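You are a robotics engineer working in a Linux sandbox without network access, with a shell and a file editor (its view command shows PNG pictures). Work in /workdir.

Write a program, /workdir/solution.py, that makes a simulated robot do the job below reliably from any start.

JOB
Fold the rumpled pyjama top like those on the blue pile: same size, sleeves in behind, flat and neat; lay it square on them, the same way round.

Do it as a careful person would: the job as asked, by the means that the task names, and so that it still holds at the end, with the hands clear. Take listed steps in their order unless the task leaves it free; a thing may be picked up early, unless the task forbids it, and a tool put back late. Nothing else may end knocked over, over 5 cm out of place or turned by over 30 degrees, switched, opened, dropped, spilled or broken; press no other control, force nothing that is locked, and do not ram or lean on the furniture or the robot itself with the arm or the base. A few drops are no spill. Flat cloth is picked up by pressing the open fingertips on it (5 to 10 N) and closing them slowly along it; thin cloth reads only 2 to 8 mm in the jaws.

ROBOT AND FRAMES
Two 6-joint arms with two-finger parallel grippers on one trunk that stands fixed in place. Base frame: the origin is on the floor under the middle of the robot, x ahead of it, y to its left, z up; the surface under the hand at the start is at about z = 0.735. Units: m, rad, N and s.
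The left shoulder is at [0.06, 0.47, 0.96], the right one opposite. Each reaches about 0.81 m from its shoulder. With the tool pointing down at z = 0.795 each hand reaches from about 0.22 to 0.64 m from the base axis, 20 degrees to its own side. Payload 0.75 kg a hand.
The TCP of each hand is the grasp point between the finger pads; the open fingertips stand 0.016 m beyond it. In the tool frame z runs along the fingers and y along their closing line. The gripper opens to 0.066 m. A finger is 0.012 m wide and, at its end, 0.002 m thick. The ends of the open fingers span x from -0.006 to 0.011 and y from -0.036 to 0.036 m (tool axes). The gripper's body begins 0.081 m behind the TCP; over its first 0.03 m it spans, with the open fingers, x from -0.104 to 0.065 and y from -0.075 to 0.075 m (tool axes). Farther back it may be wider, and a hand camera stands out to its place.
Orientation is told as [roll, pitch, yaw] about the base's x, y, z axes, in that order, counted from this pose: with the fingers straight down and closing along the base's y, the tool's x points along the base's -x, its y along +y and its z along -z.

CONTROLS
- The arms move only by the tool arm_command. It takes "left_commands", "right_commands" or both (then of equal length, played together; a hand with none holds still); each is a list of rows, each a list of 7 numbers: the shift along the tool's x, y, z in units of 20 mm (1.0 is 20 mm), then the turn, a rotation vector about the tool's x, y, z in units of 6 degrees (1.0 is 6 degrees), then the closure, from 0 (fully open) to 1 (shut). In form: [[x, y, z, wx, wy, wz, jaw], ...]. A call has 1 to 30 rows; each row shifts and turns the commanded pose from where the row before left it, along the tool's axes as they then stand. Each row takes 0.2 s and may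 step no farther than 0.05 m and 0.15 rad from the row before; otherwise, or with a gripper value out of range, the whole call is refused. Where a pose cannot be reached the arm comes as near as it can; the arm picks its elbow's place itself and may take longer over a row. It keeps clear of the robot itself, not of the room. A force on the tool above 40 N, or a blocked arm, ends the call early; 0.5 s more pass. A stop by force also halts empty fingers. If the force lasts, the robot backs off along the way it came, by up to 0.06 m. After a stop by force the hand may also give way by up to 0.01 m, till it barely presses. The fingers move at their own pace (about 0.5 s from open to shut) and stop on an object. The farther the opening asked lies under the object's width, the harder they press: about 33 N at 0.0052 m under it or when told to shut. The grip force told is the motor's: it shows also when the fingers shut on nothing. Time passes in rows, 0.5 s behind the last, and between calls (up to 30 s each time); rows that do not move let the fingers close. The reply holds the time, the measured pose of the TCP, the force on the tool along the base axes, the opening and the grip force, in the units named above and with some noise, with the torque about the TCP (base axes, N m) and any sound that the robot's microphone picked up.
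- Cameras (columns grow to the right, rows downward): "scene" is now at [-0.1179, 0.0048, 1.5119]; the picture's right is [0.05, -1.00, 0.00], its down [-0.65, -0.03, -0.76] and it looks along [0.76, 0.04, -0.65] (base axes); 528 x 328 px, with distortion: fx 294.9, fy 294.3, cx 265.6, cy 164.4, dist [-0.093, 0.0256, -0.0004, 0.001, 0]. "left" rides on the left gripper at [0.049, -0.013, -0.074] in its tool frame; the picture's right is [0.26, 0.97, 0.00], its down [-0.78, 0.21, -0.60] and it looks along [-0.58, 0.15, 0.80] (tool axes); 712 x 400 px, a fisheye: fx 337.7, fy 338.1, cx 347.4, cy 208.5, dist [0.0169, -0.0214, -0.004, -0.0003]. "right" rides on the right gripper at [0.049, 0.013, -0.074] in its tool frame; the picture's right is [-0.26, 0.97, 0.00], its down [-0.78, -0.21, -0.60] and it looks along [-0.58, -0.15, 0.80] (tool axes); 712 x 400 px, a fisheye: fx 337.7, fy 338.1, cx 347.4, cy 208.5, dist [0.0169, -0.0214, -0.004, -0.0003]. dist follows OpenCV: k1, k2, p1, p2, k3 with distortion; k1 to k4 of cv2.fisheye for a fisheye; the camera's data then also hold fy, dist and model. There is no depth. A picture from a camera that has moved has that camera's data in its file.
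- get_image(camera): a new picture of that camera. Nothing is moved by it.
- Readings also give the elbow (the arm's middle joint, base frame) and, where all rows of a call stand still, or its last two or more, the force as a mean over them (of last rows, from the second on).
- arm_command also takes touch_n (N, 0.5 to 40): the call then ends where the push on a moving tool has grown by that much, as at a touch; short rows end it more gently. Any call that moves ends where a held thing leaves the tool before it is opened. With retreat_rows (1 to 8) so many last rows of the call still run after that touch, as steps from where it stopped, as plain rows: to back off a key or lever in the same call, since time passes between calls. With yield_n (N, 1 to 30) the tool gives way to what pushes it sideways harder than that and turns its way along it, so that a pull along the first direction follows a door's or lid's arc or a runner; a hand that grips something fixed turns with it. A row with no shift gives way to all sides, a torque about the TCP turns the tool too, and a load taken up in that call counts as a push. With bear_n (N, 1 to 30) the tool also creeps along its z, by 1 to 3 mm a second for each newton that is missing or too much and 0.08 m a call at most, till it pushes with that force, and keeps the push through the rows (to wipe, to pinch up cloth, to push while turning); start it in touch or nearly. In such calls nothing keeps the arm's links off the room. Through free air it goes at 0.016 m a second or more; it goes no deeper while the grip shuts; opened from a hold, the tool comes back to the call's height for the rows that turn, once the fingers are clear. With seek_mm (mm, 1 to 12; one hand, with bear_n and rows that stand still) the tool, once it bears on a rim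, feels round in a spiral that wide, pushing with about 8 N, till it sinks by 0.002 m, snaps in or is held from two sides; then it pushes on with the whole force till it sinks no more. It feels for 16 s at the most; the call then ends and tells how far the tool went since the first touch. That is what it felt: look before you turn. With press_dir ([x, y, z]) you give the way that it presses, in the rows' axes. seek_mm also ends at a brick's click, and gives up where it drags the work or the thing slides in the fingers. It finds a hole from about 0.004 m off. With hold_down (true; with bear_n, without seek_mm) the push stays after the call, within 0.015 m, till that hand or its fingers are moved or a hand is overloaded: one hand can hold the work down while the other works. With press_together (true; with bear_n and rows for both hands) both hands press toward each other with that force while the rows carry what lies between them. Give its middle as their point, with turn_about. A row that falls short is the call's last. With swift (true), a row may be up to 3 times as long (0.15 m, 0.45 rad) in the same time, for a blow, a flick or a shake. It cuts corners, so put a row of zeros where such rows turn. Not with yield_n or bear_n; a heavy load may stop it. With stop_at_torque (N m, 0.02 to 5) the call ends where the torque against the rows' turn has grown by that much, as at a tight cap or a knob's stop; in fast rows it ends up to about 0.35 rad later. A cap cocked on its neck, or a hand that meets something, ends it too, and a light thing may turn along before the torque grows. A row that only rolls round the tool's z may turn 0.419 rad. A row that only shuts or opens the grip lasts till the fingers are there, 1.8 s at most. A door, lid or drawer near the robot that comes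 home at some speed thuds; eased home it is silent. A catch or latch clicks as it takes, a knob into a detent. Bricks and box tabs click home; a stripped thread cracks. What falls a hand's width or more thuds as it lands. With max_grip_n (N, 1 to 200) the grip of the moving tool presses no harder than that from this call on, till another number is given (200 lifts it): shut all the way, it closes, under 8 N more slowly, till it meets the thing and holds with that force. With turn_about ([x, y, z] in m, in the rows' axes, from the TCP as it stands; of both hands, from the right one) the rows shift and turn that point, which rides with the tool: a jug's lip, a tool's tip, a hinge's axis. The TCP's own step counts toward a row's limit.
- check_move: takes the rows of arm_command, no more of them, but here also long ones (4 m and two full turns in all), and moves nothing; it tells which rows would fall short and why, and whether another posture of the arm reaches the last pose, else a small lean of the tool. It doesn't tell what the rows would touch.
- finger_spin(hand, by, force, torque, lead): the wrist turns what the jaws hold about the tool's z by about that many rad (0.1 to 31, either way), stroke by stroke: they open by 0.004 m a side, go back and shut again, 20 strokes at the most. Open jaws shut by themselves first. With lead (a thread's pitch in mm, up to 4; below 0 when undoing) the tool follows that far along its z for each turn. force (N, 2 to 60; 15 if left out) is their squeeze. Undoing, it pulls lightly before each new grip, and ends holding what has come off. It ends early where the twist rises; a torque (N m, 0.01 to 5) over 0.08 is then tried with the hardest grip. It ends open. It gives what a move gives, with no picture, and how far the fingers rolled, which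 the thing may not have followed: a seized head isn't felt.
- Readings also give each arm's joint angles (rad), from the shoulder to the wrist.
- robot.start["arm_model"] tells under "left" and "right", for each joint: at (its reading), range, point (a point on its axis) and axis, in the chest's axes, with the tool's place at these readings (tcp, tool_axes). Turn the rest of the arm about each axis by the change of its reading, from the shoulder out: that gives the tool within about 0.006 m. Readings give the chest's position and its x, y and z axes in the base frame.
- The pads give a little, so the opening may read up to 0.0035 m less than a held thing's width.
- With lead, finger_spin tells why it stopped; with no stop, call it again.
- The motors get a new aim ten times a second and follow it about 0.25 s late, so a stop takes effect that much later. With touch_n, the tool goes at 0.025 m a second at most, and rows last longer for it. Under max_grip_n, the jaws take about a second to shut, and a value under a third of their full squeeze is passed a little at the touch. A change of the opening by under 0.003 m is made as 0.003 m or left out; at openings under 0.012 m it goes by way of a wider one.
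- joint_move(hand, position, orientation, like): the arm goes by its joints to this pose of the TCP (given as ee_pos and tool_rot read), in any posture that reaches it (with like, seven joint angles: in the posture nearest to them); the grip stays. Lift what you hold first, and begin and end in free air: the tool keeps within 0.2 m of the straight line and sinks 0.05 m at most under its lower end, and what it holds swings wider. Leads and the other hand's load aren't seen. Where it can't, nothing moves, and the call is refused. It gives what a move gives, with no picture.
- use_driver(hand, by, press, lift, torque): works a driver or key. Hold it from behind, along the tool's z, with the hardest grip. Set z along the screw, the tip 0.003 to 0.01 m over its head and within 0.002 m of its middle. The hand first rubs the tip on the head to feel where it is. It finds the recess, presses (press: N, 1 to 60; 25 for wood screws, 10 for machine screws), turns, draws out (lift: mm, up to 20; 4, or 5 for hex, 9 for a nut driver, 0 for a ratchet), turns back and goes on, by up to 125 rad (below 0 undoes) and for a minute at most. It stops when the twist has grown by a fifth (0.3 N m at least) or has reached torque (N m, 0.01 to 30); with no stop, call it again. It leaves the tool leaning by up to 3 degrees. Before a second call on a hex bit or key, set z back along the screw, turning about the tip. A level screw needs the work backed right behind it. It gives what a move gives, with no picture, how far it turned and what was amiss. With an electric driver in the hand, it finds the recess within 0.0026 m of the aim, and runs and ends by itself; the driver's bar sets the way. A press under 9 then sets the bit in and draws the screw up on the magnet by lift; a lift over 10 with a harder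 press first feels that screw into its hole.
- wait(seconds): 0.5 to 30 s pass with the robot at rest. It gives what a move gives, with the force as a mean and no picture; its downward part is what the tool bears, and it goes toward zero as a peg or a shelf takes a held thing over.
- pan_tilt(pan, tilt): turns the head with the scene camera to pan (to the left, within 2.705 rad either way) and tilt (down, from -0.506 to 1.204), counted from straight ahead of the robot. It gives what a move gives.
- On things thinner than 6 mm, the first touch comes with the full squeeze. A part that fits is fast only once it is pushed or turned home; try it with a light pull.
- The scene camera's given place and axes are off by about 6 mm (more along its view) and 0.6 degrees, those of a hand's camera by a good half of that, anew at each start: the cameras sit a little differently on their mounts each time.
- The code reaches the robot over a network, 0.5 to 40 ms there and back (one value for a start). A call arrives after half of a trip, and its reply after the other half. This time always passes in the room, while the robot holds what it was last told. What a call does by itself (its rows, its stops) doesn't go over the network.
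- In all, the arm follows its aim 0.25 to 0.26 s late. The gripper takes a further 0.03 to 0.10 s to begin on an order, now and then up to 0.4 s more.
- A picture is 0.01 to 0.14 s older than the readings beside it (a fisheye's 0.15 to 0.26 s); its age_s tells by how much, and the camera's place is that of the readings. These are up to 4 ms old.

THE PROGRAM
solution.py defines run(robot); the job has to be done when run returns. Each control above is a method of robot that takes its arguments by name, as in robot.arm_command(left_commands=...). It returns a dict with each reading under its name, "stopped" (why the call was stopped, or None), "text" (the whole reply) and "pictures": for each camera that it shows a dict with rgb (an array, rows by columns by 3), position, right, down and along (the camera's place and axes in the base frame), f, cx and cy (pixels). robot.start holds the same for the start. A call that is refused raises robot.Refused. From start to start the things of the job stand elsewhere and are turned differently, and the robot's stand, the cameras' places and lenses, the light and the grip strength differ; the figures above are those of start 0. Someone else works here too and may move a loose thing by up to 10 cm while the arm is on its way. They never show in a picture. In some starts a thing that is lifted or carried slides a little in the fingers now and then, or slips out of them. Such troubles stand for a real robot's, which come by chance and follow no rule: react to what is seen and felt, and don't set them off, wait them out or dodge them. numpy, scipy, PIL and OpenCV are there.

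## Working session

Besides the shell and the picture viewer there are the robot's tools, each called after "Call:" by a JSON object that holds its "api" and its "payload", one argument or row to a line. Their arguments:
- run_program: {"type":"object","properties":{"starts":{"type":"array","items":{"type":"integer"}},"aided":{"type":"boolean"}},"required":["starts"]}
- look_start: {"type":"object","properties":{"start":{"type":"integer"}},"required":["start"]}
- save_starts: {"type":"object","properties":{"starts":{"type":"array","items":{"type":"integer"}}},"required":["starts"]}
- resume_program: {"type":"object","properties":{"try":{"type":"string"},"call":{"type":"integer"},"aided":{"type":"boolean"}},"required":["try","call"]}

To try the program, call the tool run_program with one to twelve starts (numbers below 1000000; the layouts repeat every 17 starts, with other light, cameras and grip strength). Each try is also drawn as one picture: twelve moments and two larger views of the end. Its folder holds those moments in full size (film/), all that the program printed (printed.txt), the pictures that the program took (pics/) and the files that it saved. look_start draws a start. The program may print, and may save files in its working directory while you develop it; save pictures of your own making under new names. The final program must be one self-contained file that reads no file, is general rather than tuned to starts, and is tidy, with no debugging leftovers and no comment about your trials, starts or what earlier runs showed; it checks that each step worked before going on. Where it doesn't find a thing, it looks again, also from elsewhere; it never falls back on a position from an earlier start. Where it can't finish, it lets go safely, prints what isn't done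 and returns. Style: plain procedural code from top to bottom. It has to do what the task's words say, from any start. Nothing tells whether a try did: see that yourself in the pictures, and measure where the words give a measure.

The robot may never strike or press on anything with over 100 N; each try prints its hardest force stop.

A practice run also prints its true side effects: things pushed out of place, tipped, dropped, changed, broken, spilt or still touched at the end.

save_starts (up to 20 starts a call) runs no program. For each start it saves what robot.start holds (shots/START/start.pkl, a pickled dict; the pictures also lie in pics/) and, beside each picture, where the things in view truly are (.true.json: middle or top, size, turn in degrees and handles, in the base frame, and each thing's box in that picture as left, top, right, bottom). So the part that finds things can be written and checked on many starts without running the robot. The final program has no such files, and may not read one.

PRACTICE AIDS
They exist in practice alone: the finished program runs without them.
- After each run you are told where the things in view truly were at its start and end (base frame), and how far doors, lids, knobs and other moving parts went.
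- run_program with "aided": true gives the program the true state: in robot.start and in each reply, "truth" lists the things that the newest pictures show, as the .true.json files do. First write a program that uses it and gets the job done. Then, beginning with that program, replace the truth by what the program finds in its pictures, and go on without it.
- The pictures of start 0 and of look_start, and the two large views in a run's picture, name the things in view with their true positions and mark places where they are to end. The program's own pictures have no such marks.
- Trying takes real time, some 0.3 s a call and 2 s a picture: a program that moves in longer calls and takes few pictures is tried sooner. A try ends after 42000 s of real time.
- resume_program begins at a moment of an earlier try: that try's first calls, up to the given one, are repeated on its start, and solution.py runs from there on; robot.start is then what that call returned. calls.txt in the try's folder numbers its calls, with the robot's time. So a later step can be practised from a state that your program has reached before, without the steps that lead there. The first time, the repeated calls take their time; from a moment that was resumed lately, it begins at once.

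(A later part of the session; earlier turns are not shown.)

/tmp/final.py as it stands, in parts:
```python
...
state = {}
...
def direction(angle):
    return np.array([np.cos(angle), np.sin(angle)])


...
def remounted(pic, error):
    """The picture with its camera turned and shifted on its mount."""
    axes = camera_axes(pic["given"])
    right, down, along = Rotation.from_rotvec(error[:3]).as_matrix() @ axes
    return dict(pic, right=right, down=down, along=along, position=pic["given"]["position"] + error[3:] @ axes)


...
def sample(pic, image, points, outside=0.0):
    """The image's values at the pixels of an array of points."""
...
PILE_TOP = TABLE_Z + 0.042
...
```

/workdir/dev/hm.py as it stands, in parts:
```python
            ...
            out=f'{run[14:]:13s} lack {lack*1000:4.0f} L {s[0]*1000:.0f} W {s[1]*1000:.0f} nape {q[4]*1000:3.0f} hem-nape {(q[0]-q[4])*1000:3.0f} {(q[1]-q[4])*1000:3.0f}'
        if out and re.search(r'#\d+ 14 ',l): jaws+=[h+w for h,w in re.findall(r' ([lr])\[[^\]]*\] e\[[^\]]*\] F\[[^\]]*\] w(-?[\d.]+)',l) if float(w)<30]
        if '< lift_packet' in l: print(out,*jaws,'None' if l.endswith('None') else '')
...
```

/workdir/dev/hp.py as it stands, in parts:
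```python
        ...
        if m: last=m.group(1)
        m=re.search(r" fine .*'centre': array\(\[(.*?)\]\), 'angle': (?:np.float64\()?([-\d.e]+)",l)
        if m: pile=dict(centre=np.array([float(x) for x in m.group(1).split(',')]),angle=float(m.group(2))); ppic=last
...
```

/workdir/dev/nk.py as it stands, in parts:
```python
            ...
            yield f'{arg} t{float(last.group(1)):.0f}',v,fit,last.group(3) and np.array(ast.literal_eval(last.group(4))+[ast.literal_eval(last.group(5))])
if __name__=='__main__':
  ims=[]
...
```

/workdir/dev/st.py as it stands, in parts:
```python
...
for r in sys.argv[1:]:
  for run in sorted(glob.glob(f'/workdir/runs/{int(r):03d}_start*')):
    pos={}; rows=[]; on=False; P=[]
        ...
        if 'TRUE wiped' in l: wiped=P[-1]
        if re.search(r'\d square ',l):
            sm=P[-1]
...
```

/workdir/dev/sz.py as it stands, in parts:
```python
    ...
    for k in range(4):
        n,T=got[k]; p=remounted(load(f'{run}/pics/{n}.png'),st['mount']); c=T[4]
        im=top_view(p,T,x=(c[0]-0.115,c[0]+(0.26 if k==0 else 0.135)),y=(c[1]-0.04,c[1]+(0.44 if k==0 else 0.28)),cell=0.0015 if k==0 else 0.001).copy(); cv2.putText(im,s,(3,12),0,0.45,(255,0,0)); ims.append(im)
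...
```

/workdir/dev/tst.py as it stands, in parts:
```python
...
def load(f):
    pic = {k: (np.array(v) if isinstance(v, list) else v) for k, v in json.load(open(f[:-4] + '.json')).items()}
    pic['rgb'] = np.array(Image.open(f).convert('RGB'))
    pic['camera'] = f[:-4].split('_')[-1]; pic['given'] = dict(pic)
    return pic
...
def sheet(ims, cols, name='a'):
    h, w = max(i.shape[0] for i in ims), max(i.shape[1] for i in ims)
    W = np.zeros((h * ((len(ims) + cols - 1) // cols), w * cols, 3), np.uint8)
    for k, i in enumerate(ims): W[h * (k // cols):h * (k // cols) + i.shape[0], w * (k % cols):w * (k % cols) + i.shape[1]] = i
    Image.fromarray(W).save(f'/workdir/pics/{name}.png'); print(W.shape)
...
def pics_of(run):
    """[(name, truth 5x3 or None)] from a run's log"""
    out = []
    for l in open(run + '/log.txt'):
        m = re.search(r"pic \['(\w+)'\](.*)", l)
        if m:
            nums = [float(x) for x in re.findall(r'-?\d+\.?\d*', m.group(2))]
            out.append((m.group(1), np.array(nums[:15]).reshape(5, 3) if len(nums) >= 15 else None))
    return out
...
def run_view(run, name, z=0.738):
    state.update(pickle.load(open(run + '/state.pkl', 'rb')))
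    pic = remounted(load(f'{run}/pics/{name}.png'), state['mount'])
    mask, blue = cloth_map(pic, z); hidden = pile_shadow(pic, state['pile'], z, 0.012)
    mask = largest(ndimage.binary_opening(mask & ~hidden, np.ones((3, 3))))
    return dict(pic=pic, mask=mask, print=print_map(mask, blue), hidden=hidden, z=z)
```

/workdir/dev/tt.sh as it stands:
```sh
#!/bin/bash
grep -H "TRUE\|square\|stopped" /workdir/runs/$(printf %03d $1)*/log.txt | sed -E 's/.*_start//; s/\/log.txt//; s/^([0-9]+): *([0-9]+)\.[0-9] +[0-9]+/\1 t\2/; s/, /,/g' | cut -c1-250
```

View /workdir/pics/a.png

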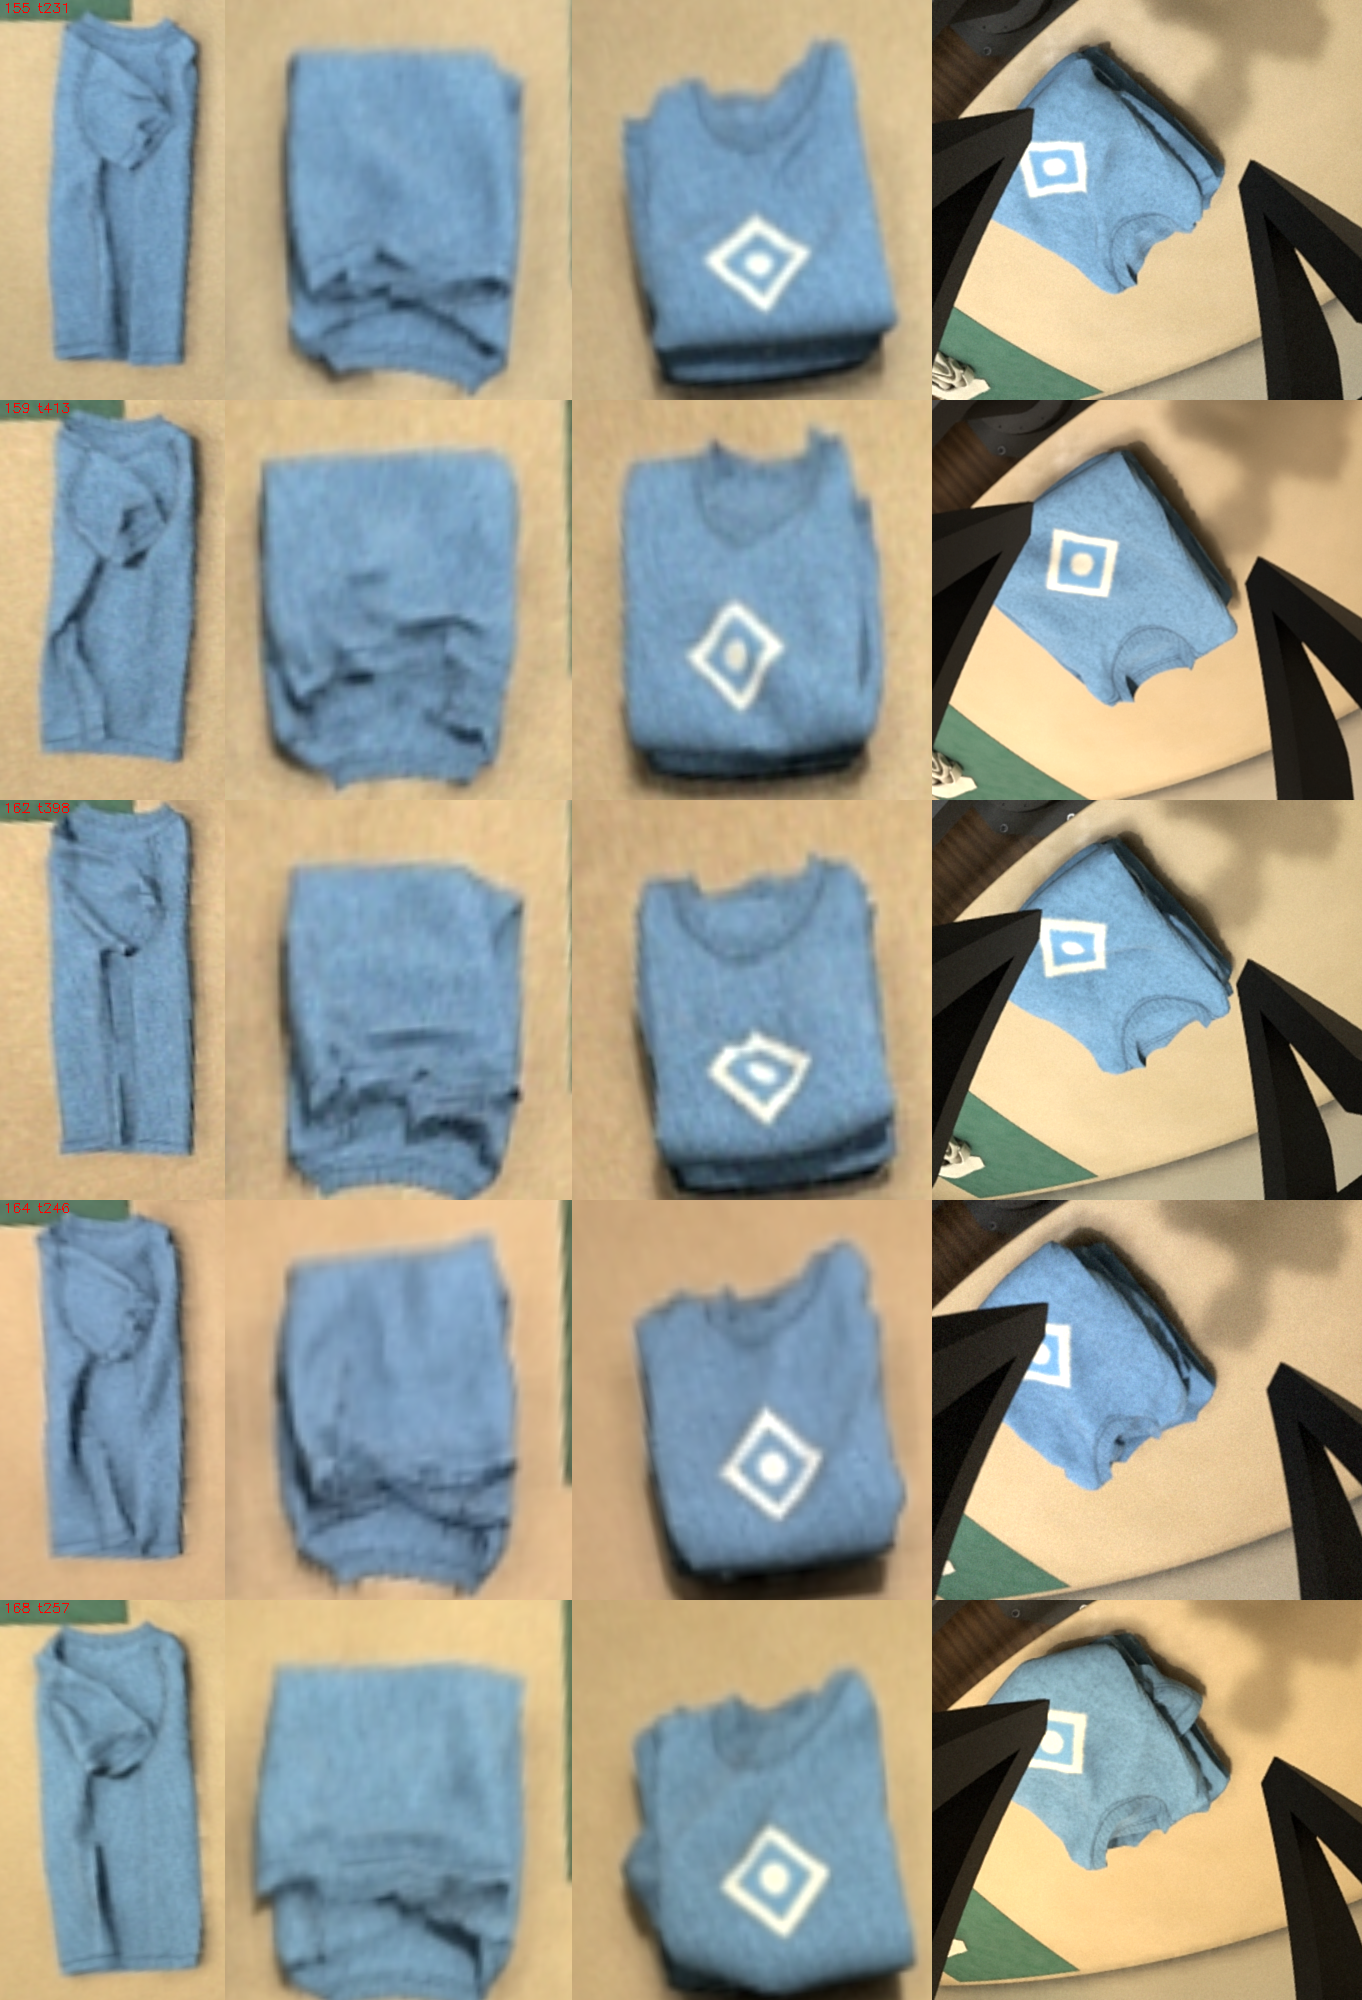

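```bash
cd /workdir/dev; for r in 44 45 46; do ./tt.sh $r | grep TRUE | grep -v "TRUE end" | cut -c1-190; done; ls old; grep -l "def smooth_out" old/*/p6_pile.py; sed -n '/^def smooth_out/,/^def lies_square/p' old/v15/p6_pile.py
```

```text
69 t234 TRUE laid centre [-26,-6,11] top 31 corners [[-123,80,3],[-117,-96,18],[77,-92,5],[78,92,1]] neck [78,2,14] hem [76,41,7] [78,-29,10] 0.27
72 t310 TRUE laid centre [6,-233,-30] top -4 corners [[-97,-153,-33],[-85,-320,-24],[93,-324,-32],[111,-153,-34]] neck [-102,-229,-40] hem [-73,-174,-27] [-87,-241,-39] 0.27
74 t230 TRUE laid centre [25,-5,16] top 73 corners [[-55,78,17],[-43,-95,21],[127,-81,-3],[132,57,-5]] neck [95,-27,1] hem [74,29,7] [66,-27,9] 0.23
76 t226 TRUE laid centre [-17,-11,15] top 40 corners [[-112,-76,21],[-106,74,17],[65,-105,15],[86,71,17]] neck [85,-13,1] hem [77,28,10] [77,-47,13] 0.24
78 t239 TRUE laid centre [-28,-3,13] top 40 corners [[-124,-76,26],[-114,88,12],[61,-97,11],[81,82,1]] neck [82,-5,1] hem [76,31,10] [59,-22,11] 0.25
79 t238 TRUE laid centre [-35,-6,12] top 33 corners [[-129,77,6],[-124,-100,13],[62,78,12],[82,-83,13]] neck [74,-7,4] hem [45,17,14] [53,-11,13] 0.26
70 t285 TRUE laid centre [201,-336,-24] top 27 corners [[64,-204,2],[183,-179,-35],[296,-536,-22],[323,-504,-1]] neck [268,-386,-40] hem [113,-363,-40] [121,-207,-40] 0.32
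75 t273 TRUE laid centre [-214,-412,-34] top -11 corners [[-306,-593,-33],[-286,-177,-38],[-157,-183,-39],[-123,-584,-39]] neck [-226,-606,-40] hem [-224,-191,-35] [-214,-218,-21] 0.49
81 t348 TRUE wiped centre [-16,5,13] top 54 corners [[-110,-81,13],[-110,93,10],[81,-79,14],[92,84,2]] neck [75,-6,27] hem [88,37,12] [81,-5,11] 0.24
81 t368 TRUE laid centre [-16,5,13] top 45 corners [[-110,-81,13],[-110,93,10],[83,-76,3],[92,84,2]] neck [85,-7,15] hem [88,37,12] [81,-5,10] 0.24
82 t222 TRUE wiped centre [-12,0,14] top 44 corners [[-104,-81,11],[-93,94,9],[100,-81,5],[112,62,14]] neck [77,-3,12] hem [85,32,20] [87,-16,8] 0.26
82 t242 TRUE laid centre [-12,0,14] top 44 corners [[-104,-81,11],[-93,94,9],[100,-81,5],[112,62,14]] neck [77,-3,12] hem [85,32,20] [87,-16,8] 0.26
83 t244 TRUE wiped centre [-12,-6,17] top 44 corners [[-97,82,17],[-86,-98,19],[83,-82,7],[87,79,7]] neck [96,-14,1] hem [53,13,10] [75,-20,8] 0.24
83 t264 TRUE laid centre [-12,-7,16] top 44 corners [[-96,81,17],[-86,-97,19],[87,79,7],[109,-54,29]] neck [96,-14,1] hem [53,13,9] [75,-20,8] 0.24
84 t209 TRUE wiped centre [-7,-6,16] top 52 corners [[-95,-95,11],[-88,88,14],[95,-86,6],[103,69,22]] neck [78,5,20] hem [92,30,20] [86,-29,13] 0.25
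84 t228 TRUE laid centre [-7,-6,16] top 41 corners [[-95,-96,11],[-89,88,14],[95,-86,6],[105,71,19]] neck [90,-2,7] hem [93,32,15] [86,-30,13] 0.25
85 t201 TRUE wiped centre [-33,-1,13] top 52 corners [[-132,-83,3],[-119,91,4],[60,-79,1],[67,96,7]] neck [64,1,29] hem [63,34,15] [50,-15,7] 0.25
85 t212 TRUE stroked centre [-32,-1,13] top 45 corners [[-132,-83,3],[-119,91,4],[60,-79,1],[67,96,6]] neck [82,0,7] hem [64,34,15] [50,-14,8] 0.25
85 t217 TRUE stroked centre [-30,-1,13] top 42 corners [[-130,-83,7],[-117,90,6],[68,96,5],[92,-50,13]] neck [86,-1,1] hem [66,30,10] [50,-15,8] 0.26
85 t226 TRUE laid centre [-30,-1,13] top 42 corners [[-130,-83,7],[-117,90,6],[68,96,5],[92,-50,13]] neck [86,-1,1] hem [66,30,10] [50,-15,8] 0.26
87 t215 TRUE wiped centre [-32,-2,12] top 42 corners [[-123,-88,-7],[-118,98,11],[66,-85,4],[79,73,8]] neck [73,-23,12] hem [44,29,5] [56,-21,9] 0.27
87 t226 TRUE stroked centre [-32,-2,12] top 42 corners [[-123,-88,-7],[-118,98,11],[66,-85,4],[79,73,8]] neck [73,-23,12] hem [44,29,5] [56,-21,9] 0.27
87 t232 TRUE stroked centre [-30,-2,11] top 33 corners [[-123,-87,-6],[-115,98,15],[63,-92,8],[80,75,7]] neck [78,-23,6] hem [46,31,5] [57,-20,9] 0.27
87 t246 TRUE laid centre [-29,-3,11] top 33 corners [[-124,-87,-5],[-115,98,15],[62,-93,8],[80,74,6]] neck [79,-24,5] hem [46,30,5] [58,-21,9] 0.27
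89 t220 TRUE laid centre [64,-245,-29] top 7 corners [[-39,-320,-24],[-31,-163,-26],[146,-345,-28],[163,-171,-34]] neck [-48,-244,-40] hem [24,-199,-32] [-40,-268,-25] 0.26
90 t290 TRUE laid centre [-181,-338,-21] top 38 corners [[-314,-527,-34],[-257,-533,-35],[-193,-199,12],[-64,-248,-36]] neck [-141,-392,-40] hem [-101,-177,-38] [-219,-410,-40] 0.32
92 t322 TRUE laid centre [-137,-383,-6] top 58 corners [[-221,-371,-34],[-194,-442,-8],[-90,-295,-30],[-18,-445,-40]] neck [-170,-356,-35] hem [-50,-379,-40] [-106,-327,13] 0.17
97 t239 TRUE laid centre [168,-383,-25] top 7 corners [[53,-206,-36],[108,-207,-34],[154,-548,-26],[268,-495,-33]] neck [163,-544,-28] hem [222,-421,-5] [57,-242,-22] 0.25
v1
v10
v11
v12
v13
v14
v15
v16
v17
v18
v2
v3
v4
v5
v6
v7
v8
v9
x1.py
x2.py
x3.py
old/v14/p6_pile.py
old/v15/p6_pile.py
old/v16/p6_pile.py
old/v17/p6_pile.py
old/v18/p6_pile.py
def smooth_out():
    """Stroke lightly over the collar of the top on the pile, in case it has stayed up."""
    pile = state["pile"]
    along = direction(pile["angle"])

    def pose(way, height):
        return {"left": (*tip_pose("left", pile["centre"] + way * along, PILE_TOP - TABLE_Z + height, pile["angle"], 0.15 * along), closure(0.05))}
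    park(["right"])
    follow(pose(0.0, 0.1), pose(0.0, 0.03), rest=1)
    settle(["left"])
    follow(pose(0.115, 0.021), step=0.016)
    rise(["left"], 0.08)


def lies_square():
```

```bash
cd /workdir/dev; head -3 hl.py tv.py; python3 ly.py 49 50 | cut -c1-200; python3 hl.py 50 171; cp ../pics/a.png ../pics/b1.png; python3 tv.py 50 159 162; cp ../pics/a.png ../pics/b2.png; python3 tv.py 49 139 141; cp ../pics/a.png ../pics/b3.png
```

```text
==> hl.py <==
# hl.py RUN START... : each two-handed hang (scene crop) above the lay that followed
exec(open('/workdir/dev/tst.py').read())
ims=[]; r=int(sys.argv[1])

==> tv.py <==
# tv.py RUN START[:t0:t1]... : hang of each turn above the survey that followed
exec(open('/workdir/dev/tst.py').read())
ims=[]; r=int(sys.argv[1])
049_start136  t55   0.20 ang -100 hand -0.169 -0.414 sho0.0 sle0.0 sid0.0 nec0.0/0.8 | hemB far slvA nape err 111 next 0.20 
049_start136  t103  0.42 ang -46  hand  0.141 -0.342 sho1.0 sle1.0 sid0.6 nec1.0/1.0 | hemA far slvB nape err 13 next 0.53 SP
049_start137  t57   0.47 ang -44  hand  0.161 -0.390 sho1.0 sle1.0 sid0.7 nec1.0/1.0 | hemB far slvA nape err 8 next 0.72 SP
049_start139  t58   0.46 ang -40  hand  0.154 -0.355 sho1.0 sle1.0 sid0.5 nec1.0/1.0 | hemB far slvA nape err 11 next 0.80 SP
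049_start139  t241  0.28 ang -45  hand  0.147 -0.320 sho1.0 sle1.0 sid0.6 nec0.8/0.0 | hemB far slvA nape err 19 next 0.76 SP
049_start140  t80   0.41 ang -44  hand  0.152 -0.382 sho1.0 sle1.0 sid0.6 nec1.0/1.0 | hemB far slvA nape err 20 next 0.64 SP
049_start140  t344  0.33 ang -38  hand  0.203 -0.318 sho1.0 sle1.0 sid0.2 nec1.0/1.0 | hemA far slvB nape err 12 next 0.52 SP
049_start140  t429  0.39 ang -49  hand  0.149 -0.356 sho1.0 sle1.0 sid0.5 nec1.0/1.0 | hemA far slvB nape err 10 next 0.73 SP
049_start141  t86   0.36 ang -53  hand  0.117 -0.354 sho1.0 sle1.0 sid0.5 nec1.0/1.0 | hemB far slvA nape err 6 next 0.70 SP
049_start143  t61   0.44 ang -45  hand  0.161 -0.407 sho1.0 sle1.0 sid0.8 nec1.0/0.9 | hemB far slvA nape err 9 next 0.71 SP
049_start144  t55   0.45 ang -45  hand  0.152 -0.381 sho1.0 sle1.0 sid0.7 nec1.0/1.0 | hemB far slvA nape err 4 next 0.62 SP
049_start146  t59   0.45 ang -42  hand  0.168 -0.381 sho1.0 sle1.0 sid0.6 nec1.0/1.0 | hemB far slvA nape err 11 next 0.80 SP
049_start148  t71   0.47 ang -40  hand  0.142 -0.370 sho1.0 sle1.0 sid0.6 nec1.0/1.0 | hemB far slvA nape err 18 next 0.65 SP
049_start149  t71   0.43 ang -43  hand  0.166 -0.367 sho1.0 sle1.0 sid0.6 nec1.0/0.9 | hemB far slvA nape err 14 next 0.82 SP
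049_start150  t55   0.46 ang -45  hand  0.165 -0.396 sho1.0 sle1.0 sid0.6 nec1.0/1.0 | hemB far slvA nape err 4 next 0.75 SP
049_start152  t57   0.37 ang -47  hand  0.176 -0.342 sho1.0 sle1.0 sid0.5 nec1.0/1.0 | hemB far slvA nape err 5 next 0.66 SP
050_start155  t60   0.49 ang -44  hand  0.144 -0.386 sho1.0 sle1.0 sid0.6 nec1.0/1.0 | hemB far slvA nape err 14 next 0.76 SP
050_start159  t66   0.50 ang -37  hand  0.166 -0.334 sho1.0 sle1.0 sid0.5 nec0.9/0.9 | hemB far slvA nape err 22 next 0.58 SP
050_start159  t233  0.41 ang -49  hand  0.096 -0.383 sho1.0 sle1.0 sid0.5 nec1.0/1.0 | hemB far slvA nape err 9 next 0.77 SP
050_start162  t55   0.47 ang -44  hand  0.157 -0.386 sho1.0 sle1.0 sid0.7 nec1.0/1.0 | hemB far slvA nape err 11 next 0.65 SP
050_start162  t228  0.44 ang -53  hand  0.135 -0.379 sho1.0 sle1.0 sid0.7 nec1.0/1.0 | hemB far slvA nape err 8 next 0.83 SP
050_start164  t59   0.43 ang -45  hand  0.145 -0.388 sho1.0 sle1.0 sid0.7 nec1.0/0.9 | hemB far slvA nape err 27 next 0.60 SP
050_start168  t65   0.48 ang -43  hand  0.151 -0.402 sho1.0 sle1.0 sid0.7 nec1.0/1.0 | hemB far slvA nape err 13 next 0.69 SP
050_start171  t77   0.21 ang -94  hand -0.167 -0.464 sho0.0 sle0.0 sid0.0 nec0.0/0.0 | slvA far slvB nape err 357 next 0.21 
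050_start171  t162  0.18 ang -100 hand -0.161 -0.408 sho0.0 sle0.0 sid0.0 nec0.0/0.0 | hemB far slvA nape err 192 next 0.17 
050_start171  t252  0.22 ang -98  hand -0.167 -0.451 sho0.0 sle0.0 sid0.0 nec0.0/0.1 | slvA far slvB nape err 369 next 0.21 
(320, 1920, 3)
(1155, 1800, 3)
(770, 1800, 3)
```

View /workdir/pics/b1.png

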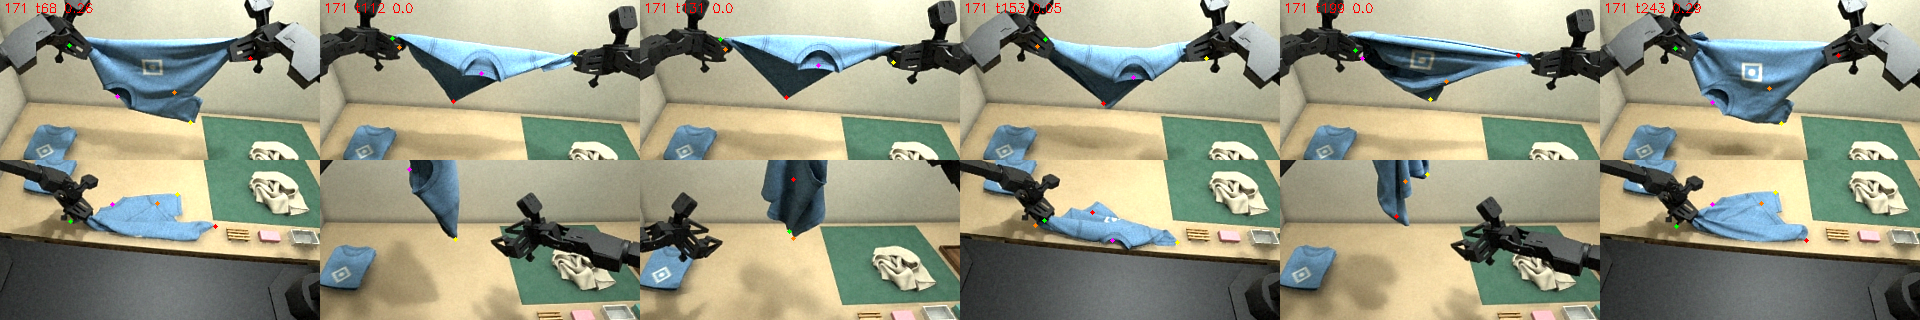

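View /workdir/pics/b2.png

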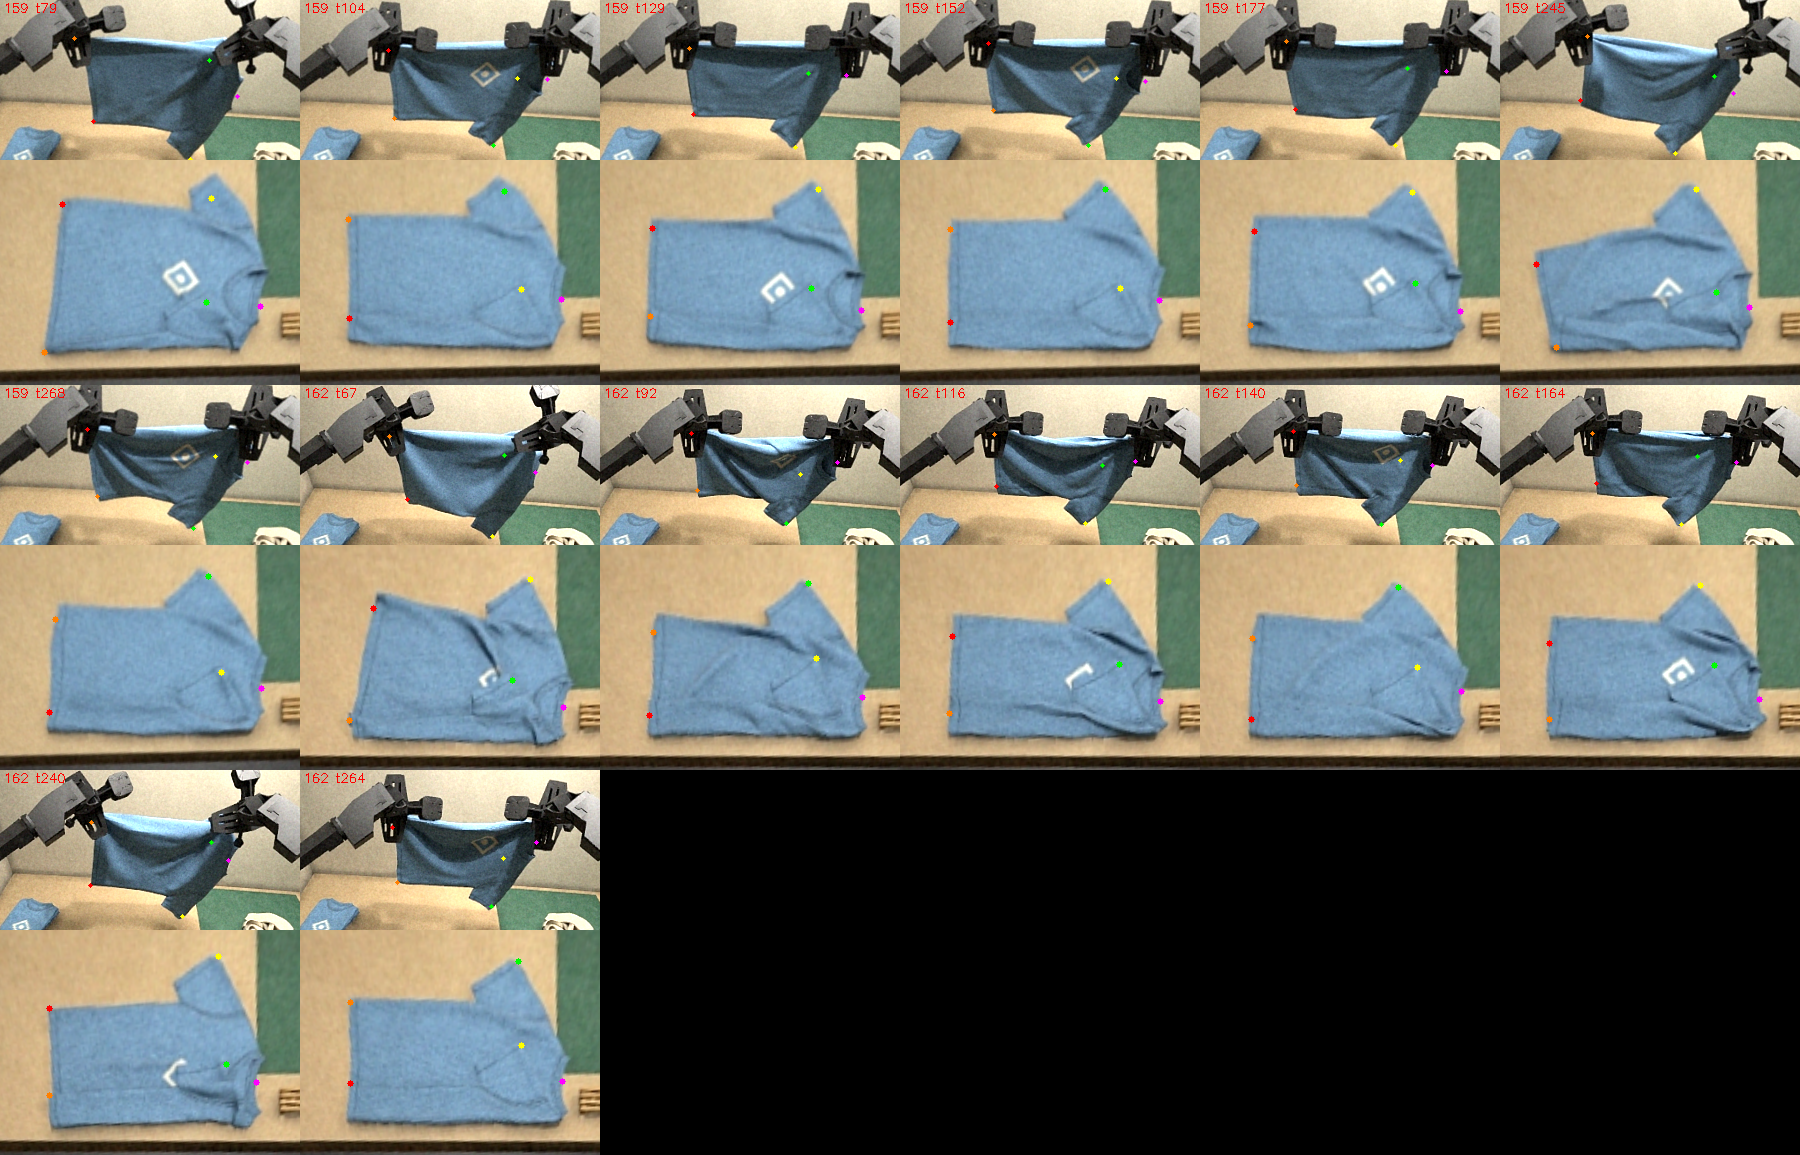

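```bash
cd /workdir/dev; cat > res.py <<'EOF'
# collects all laid results: bare picture, final scene + hand pictures, pile, truth
from tst import *
def results(runs):
  for r in runs:
    for run in sorted(glob.glob(f'/workdir/runs/{int(r):03d}_start*')):
        if not os.path.exists(run+'/state.pkl'): continue
        st=pickle.load(open(run + '/state.pkl', 'rb')); last=None; pend=None; w={}
        for l in open(run+'/log.txt'):
            for h,v in re.findall(r' ([lr])\[[^\]]*\] e\[[^\]]*\] F\[[^\]]*\] w(-?[\d.]+)',l): w[h]=float(v)
            m=re.search(r"pic \['(\w+)'\](.*)",l)
            if m and 'scene' in m.group(1): last=m.group(1)
            if m and pend and 'left' in m.group(1):
                nums=[float(x) for x in re.findall(r'-?\d+\.?\d*',m.group(2).split('pile')[0])]
                state.update(st); state['pile']=pile; state['stacked']=True
                ld=lambda n: remounted(load(f'{run}/pics/{n}.png'),st['mount'])
                yield dict(name=run[14:].replace('_start',':'),bare=ld(ppic),scene=ld(pend),hand=load(f'{run}/pics/{m.group(1)}.png'),pile=pile,T=np.array(nums[:15]).reshape(5,3),jaws=jaws); pend=None
            m=re.search(r" fine .*'centre': array\(\[(.*?)\]\), 'angle': (?:np.float64\()?([-\d.e]+)",l)
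            if m: pile=dict(centre=np.array([float(x) for x in m.group(1).split(',')]),angle=float(m.group(2))); ppic=last
            if re.search(r'\d over ',l): jaws=dict(w)
            if re.search(r'\d square ',l): pend=last
def face(pic,pile,z,img=None,half=(0.14,0.125),cell=0.001):
    a,b=np.meshgrid(np.arange(half[0],-half[0],-cell),np.arange(half[1],-half[1],-cell),indexing='ij')
    P=pile['centre']+a[...,None]*direction(pile['angle'])+b[...,None]*direction(pile['angle']+np.pi/2)
    return sample(pic,pic['rgb'] if img is None else img,np.dstack([P,np.full(a.shape,z)])),a,b
if __name__=='__main__':
    ims=[]
    for R in results(sys.argv[1:]):
        row=[]
        for k in ('scene','hand'):
            im,a,b=face(R[k],R['pile'],PILE_TOP+0.02); im=np.clip(im*140/np.median(im[100:180,80:170].mean(-1)),0,255).astype(np.uint8); row.append(im)
        im=np.hstack(row).copy(); cv2.putText(im,f"{R['name']} {R['jaws']['l']} {R['jaws']['r']}",(3,12),0,0.45,(200,0,0)); ims.append(im)
    sheet(ims,4)
EOF
python3 res.py 45 47 48 49 50
```

```text
(2240, 2000, 3)
```

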